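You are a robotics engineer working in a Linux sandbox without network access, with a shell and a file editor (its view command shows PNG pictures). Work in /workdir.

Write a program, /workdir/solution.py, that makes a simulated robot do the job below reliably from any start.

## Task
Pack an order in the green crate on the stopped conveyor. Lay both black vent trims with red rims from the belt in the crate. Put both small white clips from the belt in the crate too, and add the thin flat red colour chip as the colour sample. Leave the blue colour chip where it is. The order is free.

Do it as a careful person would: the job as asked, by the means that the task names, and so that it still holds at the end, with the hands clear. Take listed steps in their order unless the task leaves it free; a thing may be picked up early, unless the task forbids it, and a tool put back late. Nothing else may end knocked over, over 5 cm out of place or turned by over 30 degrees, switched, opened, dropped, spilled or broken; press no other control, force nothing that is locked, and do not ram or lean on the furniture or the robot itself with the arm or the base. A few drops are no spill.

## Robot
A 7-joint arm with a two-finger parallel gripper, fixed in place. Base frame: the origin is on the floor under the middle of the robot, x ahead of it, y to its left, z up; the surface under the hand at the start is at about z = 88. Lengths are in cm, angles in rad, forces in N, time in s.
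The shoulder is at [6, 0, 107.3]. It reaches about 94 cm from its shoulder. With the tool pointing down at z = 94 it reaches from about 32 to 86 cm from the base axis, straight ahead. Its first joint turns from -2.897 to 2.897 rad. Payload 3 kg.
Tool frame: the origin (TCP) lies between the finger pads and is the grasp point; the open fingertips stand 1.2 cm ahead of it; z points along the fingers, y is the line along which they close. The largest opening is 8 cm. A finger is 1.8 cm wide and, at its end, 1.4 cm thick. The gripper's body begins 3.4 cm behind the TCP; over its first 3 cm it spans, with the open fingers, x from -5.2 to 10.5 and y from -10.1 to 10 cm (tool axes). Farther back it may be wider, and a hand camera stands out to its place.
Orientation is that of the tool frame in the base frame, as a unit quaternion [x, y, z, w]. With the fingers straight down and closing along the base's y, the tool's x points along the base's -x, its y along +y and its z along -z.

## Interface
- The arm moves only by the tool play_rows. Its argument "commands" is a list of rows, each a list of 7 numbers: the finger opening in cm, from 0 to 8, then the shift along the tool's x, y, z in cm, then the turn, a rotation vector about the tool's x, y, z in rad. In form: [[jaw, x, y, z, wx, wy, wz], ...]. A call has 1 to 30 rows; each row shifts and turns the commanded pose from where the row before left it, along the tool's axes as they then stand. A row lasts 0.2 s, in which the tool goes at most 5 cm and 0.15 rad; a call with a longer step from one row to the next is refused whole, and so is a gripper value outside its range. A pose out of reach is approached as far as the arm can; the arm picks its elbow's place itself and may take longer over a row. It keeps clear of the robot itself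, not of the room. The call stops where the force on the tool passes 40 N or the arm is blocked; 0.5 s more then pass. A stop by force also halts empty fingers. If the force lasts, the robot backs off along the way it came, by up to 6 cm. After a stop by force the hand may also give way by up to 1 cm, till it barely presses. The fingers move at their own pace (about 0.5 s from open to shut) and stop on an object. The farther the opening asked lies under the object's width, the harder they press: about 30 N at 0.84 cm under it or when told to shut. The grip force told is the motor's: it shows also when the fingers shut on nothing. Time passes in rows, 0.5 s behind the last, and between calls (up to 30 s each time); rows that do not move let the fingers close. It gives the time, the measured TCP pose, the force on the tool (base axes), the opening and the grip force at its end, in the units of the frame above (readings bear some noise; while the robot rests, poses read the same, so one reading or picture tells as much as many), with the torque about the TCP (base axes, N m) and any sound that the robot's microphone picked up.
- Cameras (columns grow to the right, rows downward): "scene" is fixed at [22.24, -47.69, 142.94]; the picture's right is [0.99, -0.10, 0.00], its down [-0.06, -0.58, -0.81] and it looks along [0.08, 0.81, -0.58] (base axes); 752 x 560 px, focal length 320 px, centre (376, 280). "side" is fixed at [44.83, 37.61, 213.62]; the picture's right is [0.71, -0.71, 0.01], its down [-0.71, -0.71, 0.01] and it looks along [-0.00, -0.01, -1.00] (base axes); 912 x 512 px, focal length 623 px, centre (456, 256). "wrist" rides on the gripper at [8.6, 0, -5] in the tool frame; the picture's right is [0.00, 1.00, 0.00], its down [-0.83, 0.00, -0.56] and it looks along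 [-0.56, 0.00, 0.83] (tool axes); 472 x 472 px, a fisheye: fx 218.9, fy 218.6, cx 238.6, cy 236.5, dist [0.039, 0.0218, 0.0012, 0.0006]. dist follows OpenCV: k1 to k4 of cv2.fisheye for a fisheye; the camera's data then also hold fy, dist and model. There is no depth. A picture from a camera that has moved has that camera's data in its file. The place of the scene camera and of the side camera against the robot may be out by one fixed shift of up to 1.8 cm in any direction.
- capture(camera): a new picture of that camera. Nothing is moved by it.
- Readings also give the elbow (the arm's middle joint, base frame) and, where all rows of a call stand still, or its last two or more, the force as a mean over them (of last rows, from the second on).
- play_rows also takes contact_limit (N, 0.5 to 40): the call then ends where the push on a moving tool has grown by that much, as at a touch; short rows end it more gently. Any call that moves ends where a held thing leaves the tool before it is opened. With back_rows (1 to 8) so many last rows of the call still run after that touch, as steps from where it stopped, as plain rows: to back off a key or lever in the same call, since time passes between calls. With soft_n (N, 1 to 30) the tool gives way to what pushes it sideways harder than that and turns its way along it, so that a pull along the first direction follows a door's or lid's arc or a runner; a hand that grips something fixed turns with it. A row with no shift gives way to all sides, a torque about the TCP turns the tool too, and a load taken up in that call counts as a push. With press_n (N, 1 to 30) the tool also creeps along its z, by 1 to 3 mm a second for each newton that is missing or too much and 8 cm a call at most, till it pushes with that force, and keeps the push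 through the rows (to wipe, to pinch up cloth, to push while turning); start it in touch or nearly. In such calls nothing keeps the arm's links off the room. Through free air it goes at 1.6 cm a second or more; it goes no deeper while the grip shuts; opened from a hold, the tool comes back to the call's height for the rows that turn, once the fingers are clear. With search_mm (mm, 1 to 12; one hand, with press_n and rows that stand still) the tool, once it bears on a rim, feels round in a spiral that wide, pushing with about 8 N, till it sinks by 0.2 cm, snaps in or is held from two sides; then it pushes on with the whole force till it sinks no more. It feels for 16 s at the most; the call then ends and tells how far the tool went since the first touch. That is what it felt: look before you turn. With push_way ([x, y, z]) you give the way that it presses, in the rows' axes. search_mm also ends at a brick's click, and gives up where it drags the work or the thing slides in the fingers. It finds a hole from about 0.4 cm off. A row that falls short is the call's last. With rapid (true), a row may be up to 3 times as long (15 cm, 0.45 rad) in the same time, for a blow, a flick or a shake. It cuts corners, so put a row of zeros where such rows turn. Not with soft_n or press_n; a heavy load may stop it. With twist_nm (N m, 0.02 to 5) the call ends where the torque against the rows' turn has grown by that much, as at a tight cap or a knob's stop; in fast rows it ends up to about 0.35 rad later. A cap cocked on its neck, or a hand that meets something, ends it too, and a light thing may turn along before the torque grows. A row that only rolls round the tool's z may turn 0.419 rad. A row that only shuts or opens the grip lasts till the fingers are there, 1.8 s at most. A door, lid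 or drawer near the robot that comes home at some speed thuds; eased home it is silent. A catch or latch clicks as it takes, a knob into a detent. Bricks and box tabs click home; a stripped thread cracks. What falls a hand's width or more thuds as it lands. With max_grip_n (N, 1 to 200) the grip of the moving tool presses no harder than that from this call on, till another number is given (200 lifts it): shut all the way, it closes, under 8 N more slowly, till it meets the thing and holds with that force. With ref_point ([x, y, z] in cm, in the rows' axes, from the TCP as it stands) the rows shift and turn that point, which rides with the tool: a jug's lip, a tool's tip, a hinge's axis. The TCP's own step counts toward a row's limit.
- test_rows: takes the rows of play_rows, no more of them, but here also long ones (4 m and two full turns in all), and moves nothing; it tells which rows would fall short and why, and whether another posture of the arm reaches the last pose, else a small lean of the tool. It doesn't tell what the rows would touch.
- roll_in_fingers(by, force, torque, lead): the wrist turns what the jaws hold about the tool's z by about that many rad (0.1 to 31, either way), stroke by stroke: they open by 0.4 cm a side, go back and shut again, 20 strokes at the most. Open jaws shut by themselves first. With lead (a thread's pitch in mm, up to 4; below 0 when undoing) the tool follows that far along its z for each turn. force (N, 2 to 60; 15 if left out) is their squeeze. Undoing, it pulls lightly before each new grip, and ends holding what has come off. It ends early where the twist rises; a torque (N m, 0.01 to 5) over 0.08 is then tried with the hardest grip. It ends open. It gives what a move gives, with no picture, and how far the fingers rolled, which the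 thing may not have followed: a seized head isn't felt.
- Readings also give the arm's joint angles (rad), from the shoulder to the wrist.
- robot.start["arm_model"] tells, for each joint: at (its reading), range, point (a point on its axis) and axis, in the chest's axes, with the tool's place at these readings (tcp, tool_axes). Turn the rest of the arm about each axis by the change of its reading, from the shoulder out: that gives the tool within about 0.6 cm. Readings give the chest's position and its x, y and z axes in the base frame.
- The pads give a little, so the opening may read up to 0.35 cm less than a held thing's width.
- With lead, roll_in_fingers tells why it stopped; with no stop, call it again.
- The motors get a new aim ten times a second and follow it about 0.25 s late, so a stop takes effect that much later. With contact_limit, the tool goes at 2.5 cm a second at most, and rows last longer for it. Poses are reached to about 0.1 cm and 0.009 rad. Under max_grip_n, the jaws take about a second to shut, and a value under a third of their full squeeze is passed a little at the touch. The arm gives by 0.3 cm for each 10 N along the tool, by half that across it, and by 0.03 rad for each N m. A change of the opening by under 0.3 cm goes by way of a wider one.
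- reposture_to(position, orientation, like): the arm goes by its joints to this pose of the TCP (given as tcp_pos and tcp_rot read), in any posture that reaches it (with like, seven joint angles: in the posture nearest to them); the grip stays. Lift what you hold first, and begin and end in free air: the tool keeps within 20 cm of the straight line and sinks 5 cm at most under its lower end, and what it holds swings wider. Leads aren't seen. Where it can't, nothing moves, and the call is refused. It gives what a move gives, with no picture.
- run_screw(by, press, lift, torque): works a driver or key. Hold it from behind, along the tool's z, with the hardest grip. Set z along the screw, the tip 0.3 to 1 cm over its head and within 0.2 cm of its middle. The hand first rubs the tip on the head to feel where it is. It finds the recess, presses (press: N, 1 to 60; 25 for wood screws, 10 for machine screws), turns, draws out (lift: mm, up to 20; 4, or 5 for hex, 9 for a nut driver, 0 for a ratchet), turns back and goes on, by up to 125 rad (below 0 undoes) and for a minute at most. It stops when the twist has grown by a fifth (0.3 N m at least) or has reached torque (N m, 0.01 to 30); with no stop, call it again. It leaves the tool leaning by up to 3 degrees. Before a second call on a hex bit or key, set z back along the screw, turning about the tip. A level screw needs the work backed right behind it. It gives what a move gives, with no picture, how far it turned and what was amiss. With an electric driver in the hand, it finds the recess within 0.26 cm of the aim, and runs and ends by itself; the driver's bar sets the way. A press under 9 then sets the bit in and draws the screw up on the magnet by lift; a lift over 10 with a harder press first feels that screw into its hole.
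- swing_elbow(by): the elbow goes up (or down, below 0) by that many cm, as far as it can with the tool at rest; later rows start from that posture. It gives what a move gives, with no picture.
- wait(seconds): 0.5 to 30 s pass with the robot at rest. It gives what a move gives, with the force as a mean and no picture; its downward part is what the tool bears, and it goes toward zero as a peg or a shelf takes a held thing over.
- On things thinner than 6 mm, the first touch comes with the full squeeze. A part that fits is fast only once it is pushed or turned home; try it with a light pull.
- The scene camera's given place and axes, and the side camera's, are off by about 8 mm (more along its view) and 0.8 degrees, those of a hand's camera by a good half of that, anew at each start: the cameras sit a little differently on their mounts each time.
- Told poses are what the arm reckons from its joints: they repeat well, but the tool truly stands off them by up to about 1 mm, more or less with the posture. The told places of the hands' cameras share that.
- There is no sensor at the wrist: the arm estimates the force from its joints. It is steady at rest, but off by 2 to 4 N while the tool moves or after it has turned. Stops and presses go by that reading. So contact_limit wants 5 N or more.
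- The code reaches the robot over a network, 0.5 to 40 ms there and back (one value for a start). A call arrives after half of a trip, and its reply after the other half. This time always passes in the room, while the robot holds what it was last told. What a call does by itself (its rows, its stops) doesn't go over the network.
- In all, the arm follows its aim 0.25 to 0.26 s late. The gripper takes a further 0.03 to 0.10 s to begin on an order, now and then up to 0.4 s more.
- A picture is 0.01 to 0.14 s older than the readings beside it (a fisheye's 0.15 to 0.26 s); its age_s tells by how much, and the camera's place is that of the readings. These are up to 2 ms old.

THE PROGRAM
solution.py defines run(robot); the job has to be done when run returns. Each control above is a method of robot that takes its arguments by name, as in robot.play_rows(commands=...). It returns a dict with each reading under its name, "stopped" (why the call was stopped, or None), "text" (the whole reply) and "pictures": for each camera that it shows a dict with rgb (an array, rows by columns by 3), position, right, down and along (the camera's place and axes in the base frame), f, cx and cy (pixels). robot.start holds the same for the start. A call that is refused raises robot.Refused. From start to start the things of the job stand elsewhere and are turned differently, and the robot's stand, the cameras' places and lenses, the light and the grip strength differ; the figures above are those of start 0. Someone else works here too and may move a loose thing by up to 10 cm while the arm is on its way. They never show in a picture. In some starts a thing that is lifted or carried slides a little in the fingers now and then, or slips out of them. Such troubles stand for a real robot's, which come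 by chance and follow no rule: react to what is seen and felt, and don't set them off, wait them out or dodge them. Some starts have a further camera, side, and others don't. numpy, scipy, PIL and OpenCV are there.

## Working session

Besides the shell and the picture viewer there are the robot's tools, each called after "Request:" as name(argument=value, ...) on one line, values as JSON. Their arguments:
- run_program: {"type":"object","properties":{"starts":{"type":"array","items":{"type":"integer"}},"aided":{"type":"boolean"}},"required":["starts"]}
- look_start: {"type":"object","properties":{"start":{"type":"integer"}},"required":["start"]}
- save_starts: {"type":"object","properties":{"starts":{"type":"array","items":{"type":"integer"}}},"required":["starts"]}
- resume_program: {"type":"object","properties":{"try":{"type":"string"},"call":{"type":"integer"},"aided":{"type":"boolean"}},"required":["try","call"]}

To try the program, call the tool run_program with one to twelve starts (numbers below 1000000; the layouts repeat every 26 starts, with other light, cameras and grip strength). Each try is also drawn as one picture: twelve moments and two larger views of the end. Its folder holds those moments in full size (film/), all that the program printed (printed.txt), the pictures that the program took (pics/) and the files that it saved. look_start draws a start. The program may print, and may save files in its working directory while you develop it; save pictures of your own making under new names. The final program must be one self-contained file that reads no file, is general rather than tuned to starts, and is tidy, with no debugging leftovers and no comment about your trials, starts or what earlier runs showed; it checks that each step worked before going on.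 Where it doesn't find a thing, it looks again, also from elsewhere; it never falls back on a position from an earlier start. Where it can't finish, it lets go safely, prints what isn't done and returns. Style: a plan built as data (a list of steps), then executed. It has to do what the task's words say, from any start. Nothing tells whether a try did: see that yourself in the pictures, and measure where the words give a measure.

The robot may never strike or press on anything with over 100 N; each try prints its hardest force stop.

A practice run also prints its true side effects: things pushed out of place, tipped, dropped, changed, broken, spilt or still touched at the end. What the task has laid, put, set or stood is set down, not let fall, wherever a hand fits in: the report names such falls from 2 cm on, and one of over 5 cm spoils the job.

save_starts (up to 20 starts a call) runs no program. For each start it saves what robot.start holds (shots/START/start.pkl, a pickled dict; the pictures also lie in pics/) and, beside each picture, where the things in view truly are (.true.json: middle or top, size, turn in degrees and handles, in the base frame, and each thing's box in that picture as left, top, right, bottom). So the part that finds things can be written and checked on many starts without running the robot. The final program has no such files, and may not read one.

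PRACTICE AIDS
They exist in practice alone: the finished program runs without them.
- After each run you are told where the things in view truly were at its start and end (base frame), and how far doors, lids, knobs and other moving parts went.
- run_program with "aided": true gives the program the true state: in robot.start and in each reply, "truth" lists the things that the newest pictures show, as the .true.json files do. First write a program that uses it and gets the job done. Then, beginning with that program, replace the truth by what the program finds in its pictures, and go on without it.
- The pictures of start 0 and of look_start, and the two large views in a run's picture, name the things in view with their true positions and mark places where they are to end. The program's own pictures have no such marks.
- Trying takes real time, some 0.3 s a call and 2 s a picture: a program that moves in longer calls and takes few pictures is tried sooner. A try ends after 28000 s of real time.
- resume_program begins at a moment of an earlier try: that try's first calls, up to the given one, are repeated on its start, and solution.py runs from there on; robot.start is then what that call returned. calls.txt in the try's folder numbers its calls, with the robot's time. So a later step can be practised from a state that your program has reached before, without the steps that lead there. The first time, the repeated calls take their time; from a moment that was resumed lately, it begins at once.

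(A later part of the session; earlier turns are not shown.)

```bash
cd /workdir; ls; cmp solution.py dev/final_034.py && echo same; wc -l solution.py; ls runs | tail -30; cat runs/035_start1124/printed.txt; echo ----; cat runs/035_start1127/printed.txt
```

```text
dev
pics
runs
shots
solution.py
start0
same
1762 solution.py
033_start211
033_start214
033_start217
033_start218
033_start220
033_start222
034_start1104
034_start1105
034_start1106
034_start1107
034_start1108
034_start1109
034_start1110
034_start1111
034_start1112
034_start1113
034_start1114
034_start1115
035_start1116
035_start1117
035_start1118
035_start1119
035_start1120
035_start1121
035_start1122
035_start1123
035_start1124
035_start1125
035_start1126
035_start1127
draw the crate clear of the rods: the vent trim has slipped
put both clips in the crate: the fingers missed the white clip
lay both vent trims in the crate: the arm was stopped (stopped in row 10: the held thing left the tool)
make up what is missing: no red chip is seen on the belt
make up what is missing: no red chip is seen on the belt
make up what is missing: no red chip is seen on the belt
make up what is missing: no red chip is seen on the belt
make up what is missing: no red chip is seen on the belt
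make up what is missing: no red chip is seen on the belt
Could not make up what is missing.
Not done: 1 of 1 red chip(s) not seen laid in the crate
----
add the red chip: the arm was stopped (stopped in row 18: the held thing left the tool)
add the red chip: the fingers missed the red chip
add the red chip: the fingers missed the red chip
add the red chip: the fallen red chip is not seen
add the red chip: the red chip is no longer there
add the red chip: the fallen red chip is not seen
lay both vent trims in the crate: the vent trim has slipped
make up what is missing: no red chip is seen on the belt
make up what is missing: no red chip is seen on the belt
make up what is missing: no red chip is seen on the belt
make up what is missing: no red chip is seen on the belt
make up what is missing: no red chip is seen on the belt
make up what is missing: no red chip is seen on the belt
Could not make up what is missing.
Not done: 1 of 1 red chip(s) not seen laid in the crate
```

```bash
cd /workdir; cat solution.py | sed -n 1,420p
```

```text
"""Packs two vent trims, two clips and the red colour chip into the green crate.

Lengths are in cm and angles in rad, in the robot's base frame unless said otherwise.
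"""
from contextlib import suppress
from dataclasses import dataclass, field, replace
from functools import partial
from itertools import product

import cv2
import numpy as np
from scipy.optimize import least_squares
from scipy.spatial.transform import Rotation

# ---------------------------------------------------------------- shapes of the things
BELT_Z = 88.0
BELT_HALF = 19.25                       # half the width between the two bright rails
CHIP_HALF = np.array([2.75, 4.25])
SQUARE = np.array([(1, 1), (-1, 1), (-1, -1), (1, -1)])
CLIP_RADIUS = 1.1
FINGERTIP = 1.2                         # ahead of the tool's origin

# A trim in its own frame: the middle line of its red rim, and its outline with the tabs.
RIM_LINE = np.array([(5.0, 9.96), (-3.1, 10.4), (-3.85, 10.0), (-4.15, 8.85), (-5.27, 3.5), (-5.35, 1.9),
                     (-5.08, -2.3), (-4.4, -4.6), (-1.55, -10.2), (-0.96, -10.6), (7.04, -10.0)])
RIM_Z = 1.45
TRIM_OUTLINE = np.array([(6.6, 12.9), (-4.0, 12.9), (-8.3, 6.6), (-8.3, -2.4), (-1.9, -13), (8.3, -13), (8.3, -9.5)])

# The crate's outside as (height, half length, half width, corner radius), and its inside.
CRATE_SLICES = ((0.0, 18.7, 13.7, 1.5), (10.4, 19.8, 14.8, 2.2), (11.9, 19.8, 14.8, 2.2))
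CRATE_HALF = np.array([20.0, 15.0])
CRATE_INNER = np.array([18.25, 13.25])
CRATE_HEIGHT, CRATE_FLOOR = 12.0, 0.4

# The guide rods that reach across the belt from posts at its near side.
ROD_Z, ROD_RADIUS, POST_TOP = 109.4, 0.9, 118.5
ROD_FROM, ROD_SLEEVE, ROD_TO = -23.5, -6.0, 13.5


def turn2(angle):
    c, s = np.cos(angle), np.sin(angle)
    return np.array([[c, -s], [s, c]])


def heading(angle):
    return np.stack([np.cos(angle), np.sin(angle)], -1)


def wrap(angle, period=2 * np.pi):
    return (angle + period / 2) % period - period / 2


def at_height(xy, z):
    xy = np.asarray(xy, float)
    return np.concatenate([xy, np.broadcast_to(np.asarray(z, float)[..., None], xy.shape[:-1] + (1,))], -1)


def unit(vectors):
    return vectors / np.linalg.norm(vectors, axis=-1, keepdims=True)


def square_to(vectors, axis):
    """The direction of the part of the vectors that is square to the axis."""
    return unit(vectors - np.sum(vectors * axis, -1, keepdims=True) * axis)


def box_distance(points, half):
    """Signed distance from points to a box about the origin."""
    d = np.abs(points) - half
    return np.linalg.norm(np.maximum(d, 0), axis=-1) + np.minimum(d.max(-1), 0)


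def along_line(corners, step):
    """Evenly spread points on a polyline."""
    lengths = np.append(0, np.cumsum(np.linalg.norm(np.diff(corners, axis=0), axis=1)))
    spots = np.linspace(0, lengths[-1], int(np.ceil(lengths[-1] / step)) + 1)
    return np.stack([np.interp(spots, lengths, column) for column in np.transpose(corners)], -1)


def rigid(place, axes):
    """A pose (or many) as a 4 x 4 matrix."""
    pose = np.zeros(np.broadcast_shapes(np.shape(place)[:-1], np.shape(axes)[:-2]) + (4, 4))
    pose[..., :3, :3], pose[..., :3, 3], pose[..., 3, 3] = axes, place, 1
    return pose


def lying(x, y, yaw, z=BELT_Z):
    """The pose of a thing that lies level; its frame's origin is on its underside."""
    return rigid([x, y, z], Rotation.from_rotvec([0, 0, yaw]).as_matrix())


def carried(pose, points):
    """Points given in a pose's frame, in the base frame."""
    return np.asarray(points, float) @ np.swapaxes(pose[..., :3, :3], -1, -2) + pose[..., None, :3, 3]


def yaw_of(pose):
    return np.arctan2(pose[..., 1, 0], pose[..., 0, 0])


# ---------------------------------------------------------------- pictures
def colour_cast(picture):
    """The colour in which the hand's camera shows the white body of the gripper, along its picture's lower edge."""
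    column, row, focal = picture["cx"], picture["cy"], picture["f"]
    body = np.asarray(picture["rgb"], np.float32)[round(row + 0.72 * focal):round(row + 0.95 * focal),
                                                  round(column - 0.45 * focal):round(column + 0.45 * focal)]
    body = body[(body.min(-1) > 30) & (body.max(-1) < 245)]
    return [np.median(body / body[:, 1:2], 0)] if len(body) > 200 else []


class View:
    """A picture with its camera. mount is a correction (shift, turn) in its axes; cast is how it shows white."""

    def __init__(self, picture, mount=np.zeros(6), cast=1.0):
        self.raw = np.asarray(picture["rgb"])
        self.told_place = np.array(picture["position"], float)
        axes = np.array([picture["right"], picture["down"], picture["along"]], float).T
        self.told_axes = Rotation.from_matrix(axes).as_matrix()
        self.focal = np.array([picture["f"], picture.get("fy", picture["f"])])
        self.centre = np.array([picture["cx"], picture["cy"]])
        self.fisheye = np.array(picture["dist"], float) if picture.get("model") == "fisheye" else None
        self.remount(mount)
        self.balance(cast)
        self.lit, self.usable = self._masks()

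    def remount(self, mount):
        self.place = self.told_place + self.told_axes @ mount[:3]
        self.axes = self.told_axes @ Rotation.from_rotvec(mount[3:]).as_matrix()

    def balance(self, cast):
        self.rgb = (self.raw / cast).astype(np.float32)

    def _masks(self):
        """The pixels within the border and the lens's rim, and of those the ones clear of the fingers."""
        height, width = self.rgb.shape[:2]
        v, u = np.mgrid[:height, :width]
        lit = (u > 1) & (v > 1) & (u < width - 2) & (v < height - 2)
        if self.fisheye is None:
            return lit, lit
        x, y = (u - self.centre[0]) / self.focal[0], (v - self.centre[1]) / self.focal[1]
        lit &= (np.hypot(x, y) < 1.17) & (y < 0.62)
        return lit, lit & (y < np.where(np.abs(x) < 0.24, 0.5, 0.21))

    def _bend(self, angle):
        return angle * (1 + sum(k * angle ** (2 * i + 2) for i, k in enumerate(self.fisheye)))

    def pixels(self, points):
        local = (np.asarray(points, float) - self.place) @ self.axes
        if self.fisheye is None:
            flat = local[..., :2] / np.maximum(local[..., 2:], 1e-3)
        else:
            off = np.linalg.norm(local[..., :2], axis=-1, keepdims=True) + 1e-9
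            flat = local[..., :2] / off * self._bend(np.arctan2(off, local[..., 2:]))
        return np.clip(flat * self.focal + self.centre, -1e4, 1e4)

    def rays(self, pixels):
        flat = (np.asarray(pixels, float) - self.centre) / self.focal
        off = np.linalg.norm(flat, axis=-1, keepdims=True) + 1e-9
        if self.fisheye is None:
            angle = np.arctan(off)
        else:
            table = np.linspace(0, 1.6, 800)
            angle = np.interp(off, self._bend(table), table)
        return np.concatenate([flat / off * np.sin(angle), np.cos(angle)], -1) @ self.axes.T

    def on_plane(self, pixels, z):
        """Where the pixels' rays meet the level plane at height z."""
        rays = self.rays(pixels)
        fall = np.minimum(rays[..., 2:], -1e-3)
        return self.place[:2] + rays[..., :2] * (z - self.place[2]) / fall

    def sample(self, image, points, mask=None):
        """The image's values where the points are seen, and whether they are in view."""
        where = self.pixels(points).astype(np.float32)
        grid = where.reshape(-1, where.shape[-2], 2)
        values = cv2.remap(image, grid, None, cv2.INTER_LINEAR)
        mask = self.usable if mask is None else mask
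        seen = cv2.remap(mask.astype(np.uint8), grid, None, cv2.INTER_NEAREST) > 0
        return values.reshape(where.shape[:-1] + image.shape[2:]), seen.reshape(where.shape[:-1])

    def excess(self, channel):
        """By how many grey levels a colour channel stands above both others."""
        return self.rgb[..., channel] - np.delete(self.rgb, channel, -1).max(-1)

    def purity(self, channel):
        """The same as a share of the channel's own value, hence nearly free of the light."""
        smooth = cv2.GaussianBlur(self.rgb, (0, 0), 0.8)
        return (smooth[..., channel] - np.delete(smooth, channel, -1).max(-1)) / (smooth[..., channel] + 10)


RED, GREEN, BLUE = range(3)


def disc(width):
    return cv2.getStructuringElement(cv2.MORPH_ELLIPSE, (width, width))


def blobs(mask, least):
    """The connected parts of a mask, each as an array of (column, row) pixels."""
    count, labels, stats, _ = cv2.connectedComponentsWithStats(mask.astype(np.uint8))
    return [np.argwhere(labels == i)[:, ::-1] for i in range(1, count) if stats[i, cv2.CC_STAT_AREA] >= least]


@dataclass
class Belt:
    """The belt's middle line: it lies this far from the base, in the direction of facing."""
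    facing: float
    distance: float

    def local(self, xy):
        """(across, along) the belt; across counts away from the robot, along to its left."""
        return np.asarray(xy)[..., :2] @ turn2(self.facing) - [self.distance, 0]

    def world(self, across, along):
        return np.stack(np.broadcast_arrays(across + self.distance, along), -1) @ turn2(self.facing).T

    def holds(self, xy, margin=0.0):
        across, along = np.moveaxis(self.local(xy), -1, 0)
        return (np.abs(across) < BELT_HALF - margin) & (np.abs(along) < 115)


def find_belt(views, facings, step):
    """The dark band between two bright rails that fits the views best, and how well it does."""
    images = [cv2.GaussianBlur(np.log(v.rgb.min(-1) + 12), (0, 0), 0.7) for v in views]
    out, along = np.arange(10, 115, step), np.arange(-70, 71, 2.0)
    width, reach = round(2 * BELT_HALF / step), round(0.75 / step + 0.01)
    best = (None, 0.0)
    for facing in facings:
        points = at_height(Belt(facing, 0).world(out[:, None], along), BELT_Z)
        score = 0
        for view, image in zip(views, images):
            values, seen = view.sample(image, points)
            rise = np.clip(np.roll(values, -reach, 0) - np.roll(values, reach, 0), -0.8, 0.8)
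            rise = (rise * (np.roll(seen, -reach, 0) & np.roll(seen, reach, 0))).mean(1)
            score = score + np.maximum(-rise[:-width], 0) + np.maximum(rise[width:], 0)
        score = np.convolve(score, np.ones(2 * reach - 1) / (2 * reach - 1), "same") / len(views)
        if score.max() > best[1]:
            best = (Belt(facing, out[score.argmax()] + BELT_HALF), score.max())
    return best


def belt_map(view, image, belt, z, cell):
    """The image laid out flat over the belt at height z: values, what is seen, and the grid."""
    reach = 20 + 0.8 * (view.place[2] - z)
    grid = belt.world(np.arange(-28, 28, cell)[:, None], belt.local(view.place)[1] + np.arange(-reach, reach, cell))
    return *view.sample(image, at_height(grid, z)), grid


def chip_patches(view, colour, belt, z):
    """Middle, yaw and half size of each patch of that colour and of about a chip's size; a trim's rim is too thin."""
    cell = 0.2
    excess, seen, grid = belt_map(view, view.excess(colour) * (view.purity(colour) > 0.22), belt, z, cell)
    strong = excess > np.maximum(0.45 * cv2.dilate(excess, disc(11)), 25)
    solid = cv2.morphologyEx((strong & seen).astype(np.uint8), cv2.MORPH_OPEN, disc(19))
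    for columns, rows in map(np.transpose, blobs(solid, 30 / cell ** 2)):
        middle, size, angle = cv2.minAreaRect(grid[rows, columns].astype(np.float32))
        half, filled = np.sort(size) / 2, len(rows) * cell ** 2 / np.prod(size)
        if belt.holds(middle) and filled > 0.85 and np.all(np.abs(half - CHIP_HALF) < [0.6, 1.3]):
            yield np.array(middle), np.radians(angle) + (np.pi / 2 if size[0] > size[1] else 0), half


def fit_rectangle(view, image, middle, yaw, half, z):
    """Corners of a chip from straight lines through its four edges, or None if it isn't one."""
    across, along, lines = np.linspace(-1.1, 1.1, 45), np.linspace(-0.8, 0.8, 17), []
    for side in range(4):
        out, sideways = heading(yaw + side * np.pi / 2), heading(yaw + (side + 1) * np.pi / 2)
        spots = along * half[1 - side % 2]
        points = middle + (half[side % 2] + across[:, None]) * out + spots[:, None, None] * sideways
        values, seen = view.sample(image, at_height(points, z))
        inside, outside = values[:, :6].mean(1), values[:, -6:].mean(1)
        good = seen.all(1) & (inside - outside > max(20, 0.5 * np.max(inside - outside)))
        if good.sum() < 8:
            return None
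        share = (values[good] - outside[good, None]) / (inside - outside)[good, None]
        edge = half[side % 2] + across[0] + (np.clip(2 * share - 0.5, 0, 1).sum(1) - 0.5) * (across[1] - across[0])
        slope, offset = np.polyfit(spots[good], edge, 1)
        if np.std(edge - offset - slope * spots[good]) > 0.12:
            return None
        lines.append((out - slope * sideways, offset))
    corners = middle + np.array([np.linalg.solve([a[0], b[0]], [a[1], b[1]])
                                 for a, b in zip(lines, lines[1:] + lines[:1])])
    sides = np.linalg.norm(corners - np.roll(corners, 1, 0), axis=1)
    return corners if np.abs(sides - 2 * CHIP_HALF[[1, 0, 1, 0]]).max() < 0.9 else None


def rectangle_pose(corners):
    """Middle and yaw (of the short sides) of a rectangle with these corners."""
    long_way = corners[0] - corners[3] + corners[1] - corners[2]
    return np.append(corners.mean(0), np.arctan2(long_way[1], long_way[0]) - np.pi / 2)


RIM_POINTS = along_line(RIM_LINE, 0.7)[1:-1]
RIM_NORMALS = unit(np.gradient(RIM_POINTS, axis=0) @ turn2(np.pi / 2))


def find_chips(colour, view, belt, z=BELT_Z):
    """The poses of the chips of that colour that lie at about that height: by their edges, or else roughly."""
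    found = []
    for middle, yaw, half in chip_patches(view, colour, belt, z + 0.15):
        corners = fit_rectangle(view, view.excess(colour), middle, yaw, half, z + 0.15)
        if corners is not None:
            found.append(lying(*rectangle_pose(corners), z))
        elif np.all(half > CHIP_HALF - 0.3):
            found.append(lying(*middle, yaw, z))
    return found


def light_spots(rise, least_rise, least_cells):
    """Patches of cells that stand out; the higher share parts a patch from fainter things that it touches."""
    peak = cv2.dilate(rise, np.ones((17, 17), np.uint8))
    for share in (0.4, 0.62):
        spots = ((rise > share * peak) & (peak > least_rise)).astype(np.uint8)
        yield from map(np.transpose, blobs(cv2.morphologyEx(spots, cv2.MORPH_CLOSE, np.ones((3, 3))), least_cells))


def is_white_spot(view, points, z, least):
    ring = points.mean(0) + 2.2 * heading(np.arange(24) * np.pi / 12)
    inner, outer = (view.sample(view.rgb, at_height(part, z)[None])[0][0] for part in (points, ring))
    colour = np.percentile(inner, 70, axis=0)
    return colour.min() > max(least, 0.77 * colour.max(), 1.35 * np.percentile(outer.min(-1), 60))


def find_clips(view, belt, z=BELT_Z):
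    """The poses of the clips, upright or on their side: white, compact spots of the right size on a darker ground."""
    cell = 0.15
    rgb, seen, grid = belt_map(view, view.rgb, belt, z + 0.4, cell)
    seen &= belt.holds(grid, -1)
    if not seen.any():
        return []
    ground, shaded = np.median(rgb[seen][::7].max(-1)), abs(z - BELT_Z - CRATE_FLOOR) < 0.1
    light = cv2.GaussianBlur(75 * np.log(np.minimum.reduce(cv2.split(rgb)) / 10 + 1), (0, 0), 0.8)
    around = np.maximum(cv2.medianBlur(light.astype(np.uint8), 45), 75 * np.log(0.75 * ground / 10 + 1))
    rise = (light - around) / 75 * belt.holds(grid, 0.7)
    whole, found = cv2.erode(seen.astype(np.uint8), np.ones((9, 9), np.uint8)), []
    for columns, rows in light_spots(rise, 0.45 if shaded else 0.6, 1.3 / cell ** 2):
        points = grid[rows, columns]
        hull = cv2.convexHull(points.astype(np.float32))
        (narrow, wide), moments = np.sort(cv2.minAreaRect(hull)[1]), cv2.moments(hull)
        slant = np.linalg.norm(points.mean(0) - view.place[:2]) / (view.place[2] - z)
        fits = 1.0 < narrow < 2.8 and wide < 3.2 + 1.2 * slant and len(rows) * cell ** 2 > 0.55 * moments["m00"]
        fresh = all(np.linalg.norm(points.mean(0) - pose[:2, 3]) > 2 for pose in found)
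        if (fits and fresh and slant < 1.0 and whole[rows, columns].all() and
                is_white_spot(view, points, z + 0.4, (1.25 if shaded else 1.8) * ground)):
            found.append(lying(moments["m10"] / moments["m00"], moments["m01"] / moments["m00"], 0, z))
    return found


def find_trims(view, belt, z=BELT_Z):
    """The poses of the trims that lie face up at about that height."""
    cell, size = 0.5, 28
    red, seen, grid = belt_map(view, np.clip(view.purity(RED) * 4 - 0.8, 0, 1), belt, z + RIM_Z, cell)
    red = cv2.GaussianBlur(red * (seen & belt.holds(grid, -5)), (0, 0), 0.7)
    yaws, scores = np.radians(np.arange(0, 360, 5)), []
    for yaw in yaws:
        kernel = np.zeros((2 * size + 1,) * 2, np.float32)
        for offset, weight in ((0, 1), (1.8, -0.5), (-1.8, -0.5)):
            cells = np.round((RIM_POINTS + offset * RIM_NORMALS) @ turn2(yaw - belt.facing).T / cell).astype(int)
            np.add.at(kernel, tuple(cells.T + size), weight / len(RIM_POINTS))
        scores.append(cv2.filter2D(red, -1, kernel, borderType=cv2.BORDER_CONSTANT))
    best, which, found = np.max(scores, 0), np.argmax(scores, 0), []
    while best.max() > 0.3:
        at = np.unravel_index(best.argmax(), best.shape)
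        pose, share = fit_trim(view, lying(*grid[at], yaws[which[at]], z))
        if share > 0.65:
            found.append(lying(*pose[:2, 3], yaw_of(pose), z))
        best[np.linalg.norm(grid - grid[at], axis=-1) < (11 if share > 0.65 else 4)] = 0
    return found


def fit_trim(view, pose, leeway=(5, 0.03, 0.002)):
    """Draws a trim's pose onto the red rim in the view; also gives the share of the rim that fits.

    leeway tells how far its place, its height and its tilt may be from those of the given pose.
    """
    image = cv2.GaussianBlur(view.excess(RED), (0, 0), 0.6) / (view.rgb[..., RED] + 40)
    rim, middle = at_height(RIM_POINTS, RIM_Z), np.array([0, 0, RIM_Z])

    def moved(x):
        axes = Rotation.from_rotvec(x[3:]).as_matrix()
        return pose @ rigid(x[:3] + middle - axes @ middle, axes)

    def misfit(x):
        miss = np.sum((carried(moved(x), rim[index]) - spots) * normals[index], 1)
        return np.append(miss / 0.12, x / np.take([*leeway, leeway[0] / 10], [0, 0, 1, 2, 2, 3]))

    x = np.zeros(6)
    for reach in (2.4, 1.6, 1.4):
        across, points = np.linspace(-reach, reach, 41), carried(moved(x), rim)
        normals = unit(np.cross(np.gradient(points, axis=0), points - view.place))
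        values, seen = view.sample(image, points[:, None] + across[:, None] * normals[:, None], view.lit)
        offsets = {}
        for i, row in enumerate(values):
            band = np.flatnonzero(row > 0.45 * row.max())
            whole = row.max() > 0.2 and 0 < band[0] and band[-1] < len(row) - 1
            if whole and seen[i, band[0] - 1:band[-1] + 2].all() and 0.5 < np.ptp(across[band]) < 2.0:
                offsets[i] = across[band[[0, -1]]].mean()
        if len(offsets) < 10:
            return pose, 0.0
        index = list(offsets)
        spots = points[index] + np.array(list(offsets.values()))[:, None] * normals[index]
        x = least_squares(misfit, x, loss="soft_l1", x_scale="jac").x
    return moved(x), np.sum(np.abs(misfit(x)[:-6]) < 2.5) / len(rim)


def find_leaning_trims(view, near):
    """The poses of the trims near that pose, the best seen first; they may lie on things, or on or against a wall."""
    red = np.clip(view.purity(RED) * 4 - 0.8, 0, 1) * view.lit
    red = cv2.GaussianBlur(red, (0, 0), 2) - cv2.GaussianBlur(red, (0, 0), 7)
    places = at_height(near[:2, 3] + list(product(np.arange(-13, 13.1, 1.0), repeat=2)), BELT_Z)
    slopes = [*product([0], [0], (0.3, 2.4, CRATE_HEIGHT)),
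              *product((0.25, 0.55, 0.9), np.arange(8) * np.pi / 4, [0.3])]
    rim, guesses = at_height(RIM_POINTS[::2], RIM_Z), []
    for (tilt, way, rise), yaw in product(slopes, yaw_of(near) + np.linspace(-0.9, 0.9, 13)):
        axes = (Rotation.from_rotvec([0, 0, yaw]) * Rotation.from_rotvec(at_height(tilt * heading(way), 0))).as_matrix()
        poses = rigid(places + [0, 0, rise - np.min(TRIM_OUTLINE @ axes[2, :2])], axes)
        scores = view.sample(red, carried(poses, rim))[0].mean(1)
        guesses.append((scores.max(), poses[scores.argmax()]))
    fits = [fit_trim(view, pose, leeway=(5, 2, 0.15)) for _, pose in sorted(guesses, key=lambda g: -g[0])[:16]]
    return [pose for pose, share in sorted(fits, key=lambda fit: -fit[1]) if share > 0.5 and pose[2, 2] > 0.35]
```

```bash
cd /workdir; cat solution.py | sed -n 420,860p
```

```text
def landmarks(view, belt):
    """Rectangles on the chips and trims that the view shows well: height, corner pixels, and diagonal if known."""
    z, half = BELT_Z + 0.15, np.array([5, 10])
    for colour in (RED, BLUE):
        for patch in chip_patches(view, colour, belt, z):
            corners = fit_rectangle(view, view.excess(colour), *patch, z)
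            if corners is not None:
                yield z, view.pixels(at_height(corners, z)), np.nan
    for pose in find_trims(view, belt):
        pose, share = fit_trim(view, pose, leeway=(5, 2, 0.03))
        if share > 0.85:
            corners = carried(pose, at_height(half * SQUARE, RIM_Z))
            yield BELT_Z + RIM_Z, view.pixels(corners), 2 * np.linalg.norm(half)


def fit_mount(views, belt):
    """The hand camera's mount under which the landmarks stay put from view to view, and the misfit."""
    sightings = [(view, *landmark) for view in views for landmark in landmarks(view, belt)]
    if len(sightings) < 6:
        return None, np.inf

    def measures(mount):
        for view in views:
            view.remount(mount)
        outlines = [(view.on_plane(pixels, z), diagonal) for view, z, pixels, diagonal in sightings]
        return np.array([[*rectangle_pose(corners), np.linalg.norm(corners[:2] - corners[2:], axis=1).mean() - diagonal]
                         for corners, diagonal in outlines])

    start = measures(np.zeros(6))
    firsts = (np.linalg.norm(start[:, None, :2] - start[:, :2], axis=-1) < 3).argmax(1)
    firsts, which = np.unique(firsts, return_inverse=True)
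    ranges = np.array([np.sum((at_height(place[:2], z) - view.place) ** 2) / (view.place[2] - z)
                       for (view, z, *_), place in zip(sightings, start)])
    noise = (0.03 + 0.001 * ranges)[:, None] * np.where(np.isnan(start[:, 3:]), [1, 1, 0.2, 1], [2, 2, 0.2, 1.5])

    def misfit(x):
        miss = measures(x[:6])
        miss[:, :3] -= x[6:].reshape(-1, 3)[which]
        miss[:, 2] = wrap(miss[:, 2], np.pi)
        return np.append((miss / noise)[~np.isnan(miss)], x[:6] / [0.4, 0.4, 0.8, 0.008, 0.008, 0.008])

    x = np.append(np.zeros(6), start[firsts, :3])
    for loss in ("soft_l1", "cauchy"):
        x = least_squares(misfit, x, loss=loss, f_scale=2.0, x_scale="jac").x
    return x[:6], np.median(np.abs(misfit(x)[:-6]))


def crate_border(view, belt):
    """Rays along the convex outline of what is crate green in the view; the rim is paler than the walls."""
    purity = view.purity(GREEN) * view.usable
    walls = cv2.morphologyEx((purity > 0.25).astype(np.uint8), cv2.MORPH_OPEN, np.ones((3, 3), np.uint8))
    green = cv2.dilate(walls, disc(13)) * (purity > 0.18)
    inner = cv2.erode(view.usable.astype(np.uint8), np.ones((7, 7), np.uint8))
    contours = [c[:, 0] for c in cv2.findContours(green, cv2.RETR_EXTERNAL, cv2.CHAIN_APPROX_NONE)[0]
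                if cv2.contourArea(c) > 300]
    border = np.concatenate(contours + [np.zeros((0, 2), int)])[::3]
    rays, spots = view.rays(border), view.on_plane(border, BELT_Z + CRATE_HEIGHT).astype(np.float32)
    good = (rays[:, 2] < -0.35) & belt.holds(spots, -10)
    if good.any():
        hull = cv2.convexHull(spots[good])
        good &= [cv2.pointPolygonTest(hull, spot, True) < 1.2 for spot in spots.tolist()]
    return rays[good & (inner[border[:, 1], border[:, 0]] > 0)]


def fit_crate(views, belt, guess=None):
    """The crate's pose from its outline in the views, and how many of its sides bear that out."""
    borders = [crate_border(view, belt) for view in views]
    eyes = np.concatenate([np.tile(view.place, (len(rays), 1)) for view, rays in zip(views, borders)])
    rays = np.concatenate(borders)
    hits = np.array([eyes[:, :2] + rays[:, :2] * (BELT_Z + z - eyes[:, 2:]) / rays[:, 2:] for z, *_ in CRATE_SLICES])
    if len(rays) < 40:
        return None, 0
    halves, radii = np.array(CRATE_SLICES)[:, None, 1:3], np.array(CRATE_SLICES)[:, 3:]

    def misfit(x):
        return (box_distance((hits - x[:2]) @ turn2(x[2]), halves - radii[..., None]) - radii).min(0)

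    def settle(x):
        for scale in (3.0, 0.8, 0.25):
            fit = least_squares(misfit, x, loss="cauchy", f_scale=scale, x_scale=[1, 1, 0.05], max_nfev=25)
            x = fit.x
        return fit.cost, x

    starts = [np.append(np.median(hits[-1], 0), yaw) for yaw in np.arange(8) * np.pi / 8]
    starts += [] if guess is None else [np.append(guess[:2, 3], yaw_of(guess))]
    x = min(map(settle, starts), key=lambda fit: fit[0])[1]
    local = ((hits[-1] - x[:2]) @ turn2(x[2]))[np.abs(misfit(x)) < 0.5]
    sides = sum(np.sum((sign * local[:, axis] > CRATE_HALF[axis] - 6) &
                       (np.abs(local[:, 1 - axis]) < CRATE_HALF[1 - axis] - 5)) >= 6
                for axis in (0, 1) for sign in (-1, 1))
    return lying(*x), sides


def rod_evidence(views, belt, along):
    """For each place along the belt, how clearly a rod's dark sleeve crosses over it there."""
    grid = belt.world(np.arange(ROD_SLEEVE + 1.5, ROD_TO - 1.5, 0.5)[:, None], along)
    cell, total, weight = along[1] - along[0], 0, 0.5
    for view in views:
        shade, seen = view.sample(np.log(view.rgb.max(-1) + 10), at_height(grid, ROD_Z))
        slant = np.linalg.norm(at_height(grid, ROD_Z)[0] - view.place, axis=-1) / (view.place[2] - ROD_Z)
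        half = np.round(ROD_RADIUS * np.hypot(1, (along - belt.local(view.place)[1]) / (view.place[2] - ROD_Z))
                        / cell).astype(int)
        at = np.arange(len(along))

        def beside(image, cells):
            return image[:, np.clip(at + cells, 0, len(along) - 1)]

        edge = round(0.45 / cell)
        steps = [beside(shade, side * (half + edge)) - beside(shade, side * (half - edge)) for side in (-1, 1)]
        good = beside(seen, half + edge) & beside(seen, -half - edge) & (slant < 3)
        total = total + (np.clip(np.minimum(*steps), -0.2, 0.6) * good).mean(0)
        weight = weight + good.mean(0)
    return total / weight


def find_rods(views, belt):
    """The places along the belt at which rods cross it."""
    along = np.arange(-110, 110, 0.15)
    evidence, found = np.convolve(rod_evidence(views, belt, along), np.ones(5) / 5, "same"), []
    while evidence.max() > 0.12:
        near = np.abs(along - along[evidence.argmax()]) < 6
        found.append(np.average(along[near], weights=np.maximum(evidence[near] - 0.7 * evidence.max(), 0)))
        evidence[near] = 0
    return found


# ---------------------------------------------------------------- the things to pack
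@dataclass(eq=False)
class Kind:
    name: str
    outline: np.ndarray     # convex, counter-clockwise
    height: float
    find: callable          # (view, belt, z) -> poses
    same: float             # sightings nearer together than this are of one thing
    symmetry: float         # a turn by this much leaves it as it is; 0 for a round thing
    grips: list             # (x, y, height, yaw of the tool's x, drawback), in the thing's frame
    by_touch: bool          # whether the fingertips touch down at the grip's height
    leans: tuple            # of the tool, to take it
    wide: float             # finger opening to take it
    loose: float            # and to let it go
    held: tuple             # least and greatest opening at which it is well held


def both_ways(x, y, height, yaw, drawback=0.0):
    return [(x, y, height, yaw, drawback), (x, y, height, yaw + np.pi, drawback)]


# A trim is pinched by its rim. It hangs level only if the fingertips are right down on its plate.
TRIM = Kind("vent trim", TRIM_OUTLINE, 2.0, find_trims, same=11, symmetry=2 * np.pi,
            grips=both_ways(1.5, -10.42, 1.82, 0.07) + both_ways(0.7, 10.5, 1.82, -0.055, 0.05)
            + both_ways(-5.27, 0.6, 2.42, 1.63, 1.2),
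            by_touch=True, leans=(0,), wide=2.6, loose=2.6, held=(1.0, 1.6))
CLIP = Kind("white clip", 1.15 * CLIP_RADIUS * heading(np.arange(8) * np.pi / 4), 2.3, find_clips, same=2, symmetry=0,
            grips=[(*off * heading(yaw), 1.6, yaw, off) for yaw in np.arange(16) * np.pi / 8 for off in (0, 0.5)],
            by_touch=False, leans=(0, 0.2, -0.2, -0.3, 0.4), wide=5.0, loose=2.8, held=(0.4, 2.7))
RED_CHIP = Kind("red chip", CHIP_HALF * SQUARE, 0.3, partial(find_chips, RED),
                same=5, symmetry=np.pi,
                grips=[grip for y in (0, 1.5, -1.5, 2.6, -2.6)
                       for grip in both_ways(0, y, FINGERTIP, np.pi / 2, 0.1 * abs(y))],
                by_touch=True, leans=(0, 0.12, -0.12, 0.24, -0.24, 0.4), wide=7.4, loose=6.4, held=(4.9, 5.9))
BLUE_CHIP = replace(RED_CHIP, name="blue chip", find=partial(find_chips, BLUE))
KINDS = (TRIM, RED_CHIP, BLUE_CHIP, CLIP)


@dataclass(eq=False)
class Thing:
    kind: Kind
    pose: np.ndarray
    seen: bool = False      # in the crate, after it was laid there
    tries: int = 0          # to pick it up again after a fall

    @property
    def place(self):
        return self.pose[:2, 3]

    @property
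    def level(self):
        return self.corners()[:, 2].min()

    @property
    def top(self):
        return self.corners()[:, 2].max() + self.kind.height

    def corners(self):
        return carried(self.pose, at_height(self.kind.outline, 0))

    def outside(self, xy):
        """How far the points are outside the thing's outline; below 0 within it."""
        corners = self.corners()[:, :2]
        normals = unit((np.roll(corners, -1, 0) - corners) @ turn2(np.pi / 2))
        return (np.asarray(xy)[..., :2] @ normals.T - np.sum(corners * normals, 1)).max(-1)

    def coincides(self, other):
        if self.kind is TRIM:
            return np.linalg.norm(self.corners() - other.corners(), axis=1).mean() < 1.2
        return np.linalg.norm(self.place - other.place) < 1.5

    def balls(self):
        edge = along_line(np.vstack([self.kind.outline, self.kind.outline[:1]]), 2.0)
        points = carried(self.pose, at_height(np.vstack([edge, self.kind.outline]), 0))
        return np.column_stack([points, np.zeros(len(points))])


# ---------------------------------------------------------------- the hand and the arm
# A stance is (x, y, z, yaw, lean): the tool's place, the heading of its x (the camera's side),
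# and by how much the fingers swing from straight down toward that side. The yaw is not wrapped.
UPPER_ARM, FOREARM, WRIST_BACK, WRIST_SIDE = 32.66, 39.28, 20.7, 8.8
ROLL_MIDDLE, ROLL_HALF = -0.785, 2.86


def fill(low, high, radius):
    """Balls (x, y, z, radius) that fill a box."""
    lines = [np.linspace(a + radius, b - radius, round((b - a) / radius / 1.8)) for a, b in zip(low, high)]
    return np.array([(*centre, radius) for centre in product(*lines)])


HAND = np.vstack([fill((-5.2, -10.2, -8.8), (3.0, 10.2, -3.4), 1.35),           # gripper's body
                  fill((-3.4, -10.2, -10.6), (3.0, 10.2, -7.9), 1.35),
                  fill((3.0, -2.6, -8.6), (10.7, 2.6, -3.4), 1.35),             # camera
                  [(0, y, -12.5, 3.1) for y in (-3, -6)],                       # handle on the last link
                  [(0, 0, z, 4.5) for z in np.arange(-27, -10, 2.0)]])          # last links


def fingers(opening):
    return np.array([(x, side * (opening / 2 + 0.7), z, 0.7)
                     for x in (-0.2, 0.2) for side in (-1, 1) for z in (0.5, -1.0, -2.5)])


def tool_pose(stance):
    stance = np.asarray(stance, float)
    ahead, down = at_height(heading(stance[..., 3]), 0), np.array([0, 0, -1.0])
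    c, s = np.cos(stance[..., 4:]), np.sin(stance[..., 4:])
    x, z = c * ahead - s * down, c * down + s * ahead
    return rigid(stance[..., :3], np.stack([x, np.cross(z, x), z], -1))


def raised(stance, z):
    stance = np.array(stance, float)
    stance[..., 2] = z
    return stance


def shifted(stances, xy):
    return stances + np.append(xy, [0, 0, 0])


def backed(stance, z):
    """The stance drawn back along the fingers to that height."""
    return shifted(raised(stance, z), (stance[2] - z) * np.tan(stance[4]) * heading(stance[3]))


def between(waypoints, step=1.5):
    """Stances all along a path."""
    legs = [np.linspace(a, b, 2 + int(np.linalg.norm((b - a) * [1, 1, 1, 20, 20]) / step))
            for a, b in zip(waypoints, waypoints[1:])]
    return np.vstack(legs)


def prism_distance(beside, above):
    """Distance to an upright prism, from those to its outline and its top."""
    return np.hypot(np.maximum(beside, 0), np.maximum(above, 0)) + np.minimum(np.maximum(beside, above), 0)


@dataclass
class Room:
    """What is known of the robot's surroundings."""
    shoulder: np.ndarray
    belt: Belt = None
    crate: np.ndarray = None
    rods: list = field(default_factory=list)        # their places along the belt
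    things: list = field(default_factory=list)      # on the belt
    packed: list = field(default_factory=list)      # in the crate
    fallen: list = field(default_factory=list)      # slipped from the fingers, and not onto the bare belt
    falls: list = field(default_factory=list)       # where the thing in hand has come down, in the crate's frame
    snags: list = field(default_factory=list)       # stances at which something went wrong

    def with_crate(self, crate):
        """The room after the crate has gone to that pose with all that is in it."""
        motion = crate @ np.linalg.inv(self.crate)
        return replace(self, crate=crate, packed=[replace(t, pose=motion @ t.pose) for t in self.packed])

    def without(self, thing):
        return replace(self, things=[t for t in self.things if t is not thing],
                       fallen=[t for t in self.fallen if t is not thing])

    def everything(self):
        return self.things + self.packed + self.fallen

    def on_belt(self, kind):
        return [thing for thing in self.things if thing.kind is kind]

    def in_crate(self, kind):
        return [thing for thing in self.packed if thing.kind is kind]

    def in_crate_frame(self, xy):
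        return (np.asarray(xy)[..., :2] - self.crate[:2, 3]) @ self.crate[:2, :2]

    def outside_crate(self, xy):
        return box_distance(self.in_crate_frame(xy), CRATE_HALF - 2) - 2

    def level_at(self, xy):
        """The height at which a small thing would lie there: on a trim, on the crate's floor or on the belt."""
        tops = [thing.top for thing in self.everything() if thing.kind is TRIM and thing.outside(xy) < -0.5]
        return max(tops, default=BELT_Z + CRATE_FLOOR * (self.outside_crate(xy) < 0))

    def is_credible(self, thing, view):
        """Whether a thing would be borne at the height at which it is sighted, and is not a glint on a rod."""
        if thing.kind is TRIM:
            return self.outside_crate(thing.place) > 0
        sight = np.linspace(thing.pose[:3, 3], view.place, 30)
        return (abs(self.level_at(thing.place) - thing.level) < 0.1 and
                (thing.kind is not CLIP or replace(self, crate=None).distance(sight, np.inf).min() > 1.5))

    def find_again(self, thing, view):
        """The pose in which the view shows a thing that was laid down or has fallen; None if it doesn't."""
        if thing.kind is TRIM:
            sightings = [Thing(TRIM, pose) for pose in find_leaning_trims(view, thing.pose)]
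        else:
            levels = {BELT_Z, BELT_Z + CRATE_FLOOR} | {other.top for other in self.everything()
                                                       if other.kind is TRIM and other.outside(thing.place) < 6}
            sightings = [Thing(thing.kind, pose) for z in levels for pose in thing.kind.find(view, self.belt, z)]
            sightings = sorted([sighting for sighting in sightings if self.is_credible(sighting, view)],
                               key=lambda sighting: np.linalg.norm(sighting.place - thing.place))
        others = [other for other in self.everything() if other.kind is thing.kind and other is not thing]
        return next((sighting.pose for sighting in sightings if not any(map(sighting.coincides, others))), None)

    def azimuth(self, xy):
        away = np.asarray(xy)[..., :2] - self.shoulder[:2]
        return np.arctan2(away[..., 1], away[..., 0])

    def unwound(self, stances):
        """The stances with their yaws on the turn that the last joint can reach."""
        stances = np.array(stances, float)
        middle = self.azimuth(stances) + np.pi - ROLL_MIDDLE
        stances[..., 3] = middle + wrap(stances[..., 3] - middle)
        return stances

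    def posture(self, stances):
        """The wrist's and the elbow's places with the elbow up, and the reach to spare (in cm)."""
        poses, up = tool_pose(stances), np.array([0, 0, 1.0])
        behind, aim = poses[..., :3, 3] - WRIST_BACK * poses[..., :3, 2], self.shoulder + 35 * up
        for _ in range(3):
            side = square_to(aim - behind, poses[..., :3, 2])
            wrist = behind + WRIST_SIDE * side
            span, way = np.linalg.norm(wrist - self.shoulder, axis=-1, keepdims=True), unit(wrist - self.shoulder)
            out = np.clip((UPPER_ARM ** 2 - FOREARM ** 2 + span ** 2) / (2 * span), -UPPER_ARM, UPPER_ARM)
            elbow = self.shoulder + out * way + np.sqrt(UPPER_ARM ** 2 - out ** 2) * square_to(up, way)
            aim = elbow + 8 * up
        rough = self.azimuth(stances) + np.pi - stances[..., 3]
        x, y = (np.sum(side * poses[..., :3, axis], -1) for axis in (0, 1))
        roll = rough + wrap(np.arctan2(-y, x) - rough)
        spare = [1.5 * (UPPER_ARM + FOREARM - span[..., 0]), 0.5 * (span[..., 0] - 18.5),
                 7 * (ROLL_HALF - np.abs(roll - ROLL_MIDDLE))]
        return wrist, elbow, np.min(spare, 0)

    def distance(self, points, level):
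        """From points to the crate's walls, the rods, and the things that stand higher than level."""
        z, result = points[..., 2], np.full(points.shape[:-1], 50.0)
        across, along = np.moveaxis(self.belt.local(points), -1, 0)
        for rod in self.rods:
            bar = np.hypot(np.maximum(np.maximum(across - ROD_TO, ROD_FROM - across), 0), z - ROD_Z)
            post = np.hypot(across - ROD_FROM, np.maximum(z - POST_TOP, 0))
            result = np.minimum(result, np.hypot(bar, along - rod) - ROD_RADIUS - 0.3)
            result = np.minimum(result, np.hypot(post, along - rod) - np.where(z > ROD_Z - 4, 3.0, ROD_RADIUS))
        low = z < BELT_Z + CRATE_HEIGHT + 12
        if self.crate is not None:
            inner = -box_distance(self.in_crate_frame(points[low]), CRATE_INNER - 1.5) + 1.5
            beside = np.maximum(self.outside_crate(points[low]), inner + 0.04 * (z[low] - BELT_Z))
            result[low] = np.minimum(result[low], prism_distance(beside, z[low] - BELT_Z - CRATE_HEIGHT))
        for thing in self.everything():
            top = thing.top
            if top > level + 0.1:
                low = z < top + 6
                gap = prism_distance(thing.outside(points[low]), z[low] - top)
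                result[low] = np.minimum(result[low], gap + 0.6)
        return result

    def margin(self, stances, opening, load=None, level=BELT_Z):
        """For each stance, the least room that is left: round the arm and its load, and in its reach.

        load is a thing posed in the tool's frame; level is the height of what lies under the hand.
        """
        stances = np.asarray(stances, float)
        wrist, elbow, spare = self.posture(stances)
        balls = np.vstack([HAND, fingers(opening)] + ([load.balls()] if load else []))
        points = carried(tool_pose(stances), balls[:, :3])
        forearm = wrist[..., None, :] + (elbow - wrist)[..., None, :] * np.linspace(0, 1, 8)[:, None]
        return np.min([spare, (self.distance(points, level) - balls[:, 3]).min(-1),
                       (points[..., :len(HAND), 2] - HAND[:, 3]).min(-1) - level,
                       self.distance(forearm, level).min(-1) - 7], 0)


# ---------------------------------------------------------------- planning
CARRY_Z = BELT_Z + CRATE_HEIGHT + 6.0       # a load passes over the crate's rim and under the rods
UNDER_Z = BELT_Z + CRATE_HEIGHT - 2.9       # the gripper's body is over the rim and under the rods
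HIGH_Z = POST_TOP + 6.5                     # the hand passes over everything
LEEWAY = 2.8                                # from this far over its place, a load is lowered by feel
LEAST, FAIR, AMPLE = 0.3, 1.0, 1.5          # margins


@dataclass
class Approach:
    """A way down from the carrying height, with its margin, and that less its drawbacks."""
    path: list = ()
    margin: float = -np.inf
    merit: float = -np.inf


def best_approach(room, stances, drawbacks, opening, load=None, level=BELT_Z, wanted=AMPLE):
    """Of these stances the best, with a way to it: straight down, or down and sideways under a rod."""
    def worth(margin):
        return np.minimum(margin, wanted) - 5 * (margin < LEAST)

    stances, best = room.unwound(stances), Approach()
    for snag in room.snags:
        drawbacks = drawbacks + 0.4 * (np.linalg.norm((stances - snag) * [1, 1, 0, 3, 3], axis=1) < 1.5)
    margins = room.margin(stances, opening, load, level)
    if load:
        margins = np.minimum(margins, room.margin(raised(stances, UNDER_Z - 2), opening, load, level))
    bounds = worth(margins) - drawbacks
    for i in np.argsort(-bounds)[:80]:
        for offset, z in [(0, UNDER_Z), *product((1.5, 3, 4.5) if load else (), (UNDER_Z, UNDER_Z - 2))]:
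            if bounds[i] - 0.05 * offset < best.merit + 0.02:
                break
            aside = shifted(stances[i], offset * heading(room.belt.facing + np.pi / 2))
            bend = [raised(aside, z), raised(stances[i], z)] if offset else []
            path = [backed(aside, CARRY_Z), *bend, stances[i]]
            margin = room.margin(between(path), opening, load, level).min()
            merit = worth(margin) - drawbacks[i] - 0.05 * offset
            best = Approach(path, margin, merit) if merit > best.merit else best
    return best


def best_of(approaches):
    return max(approaches, key=lambda approach: approach.merit, default=Approach())


def grip_stance(thing, grip, lean):
    """The stance for a grip; the tool leans by that much against the thing, which may itself lie aslant."""
```

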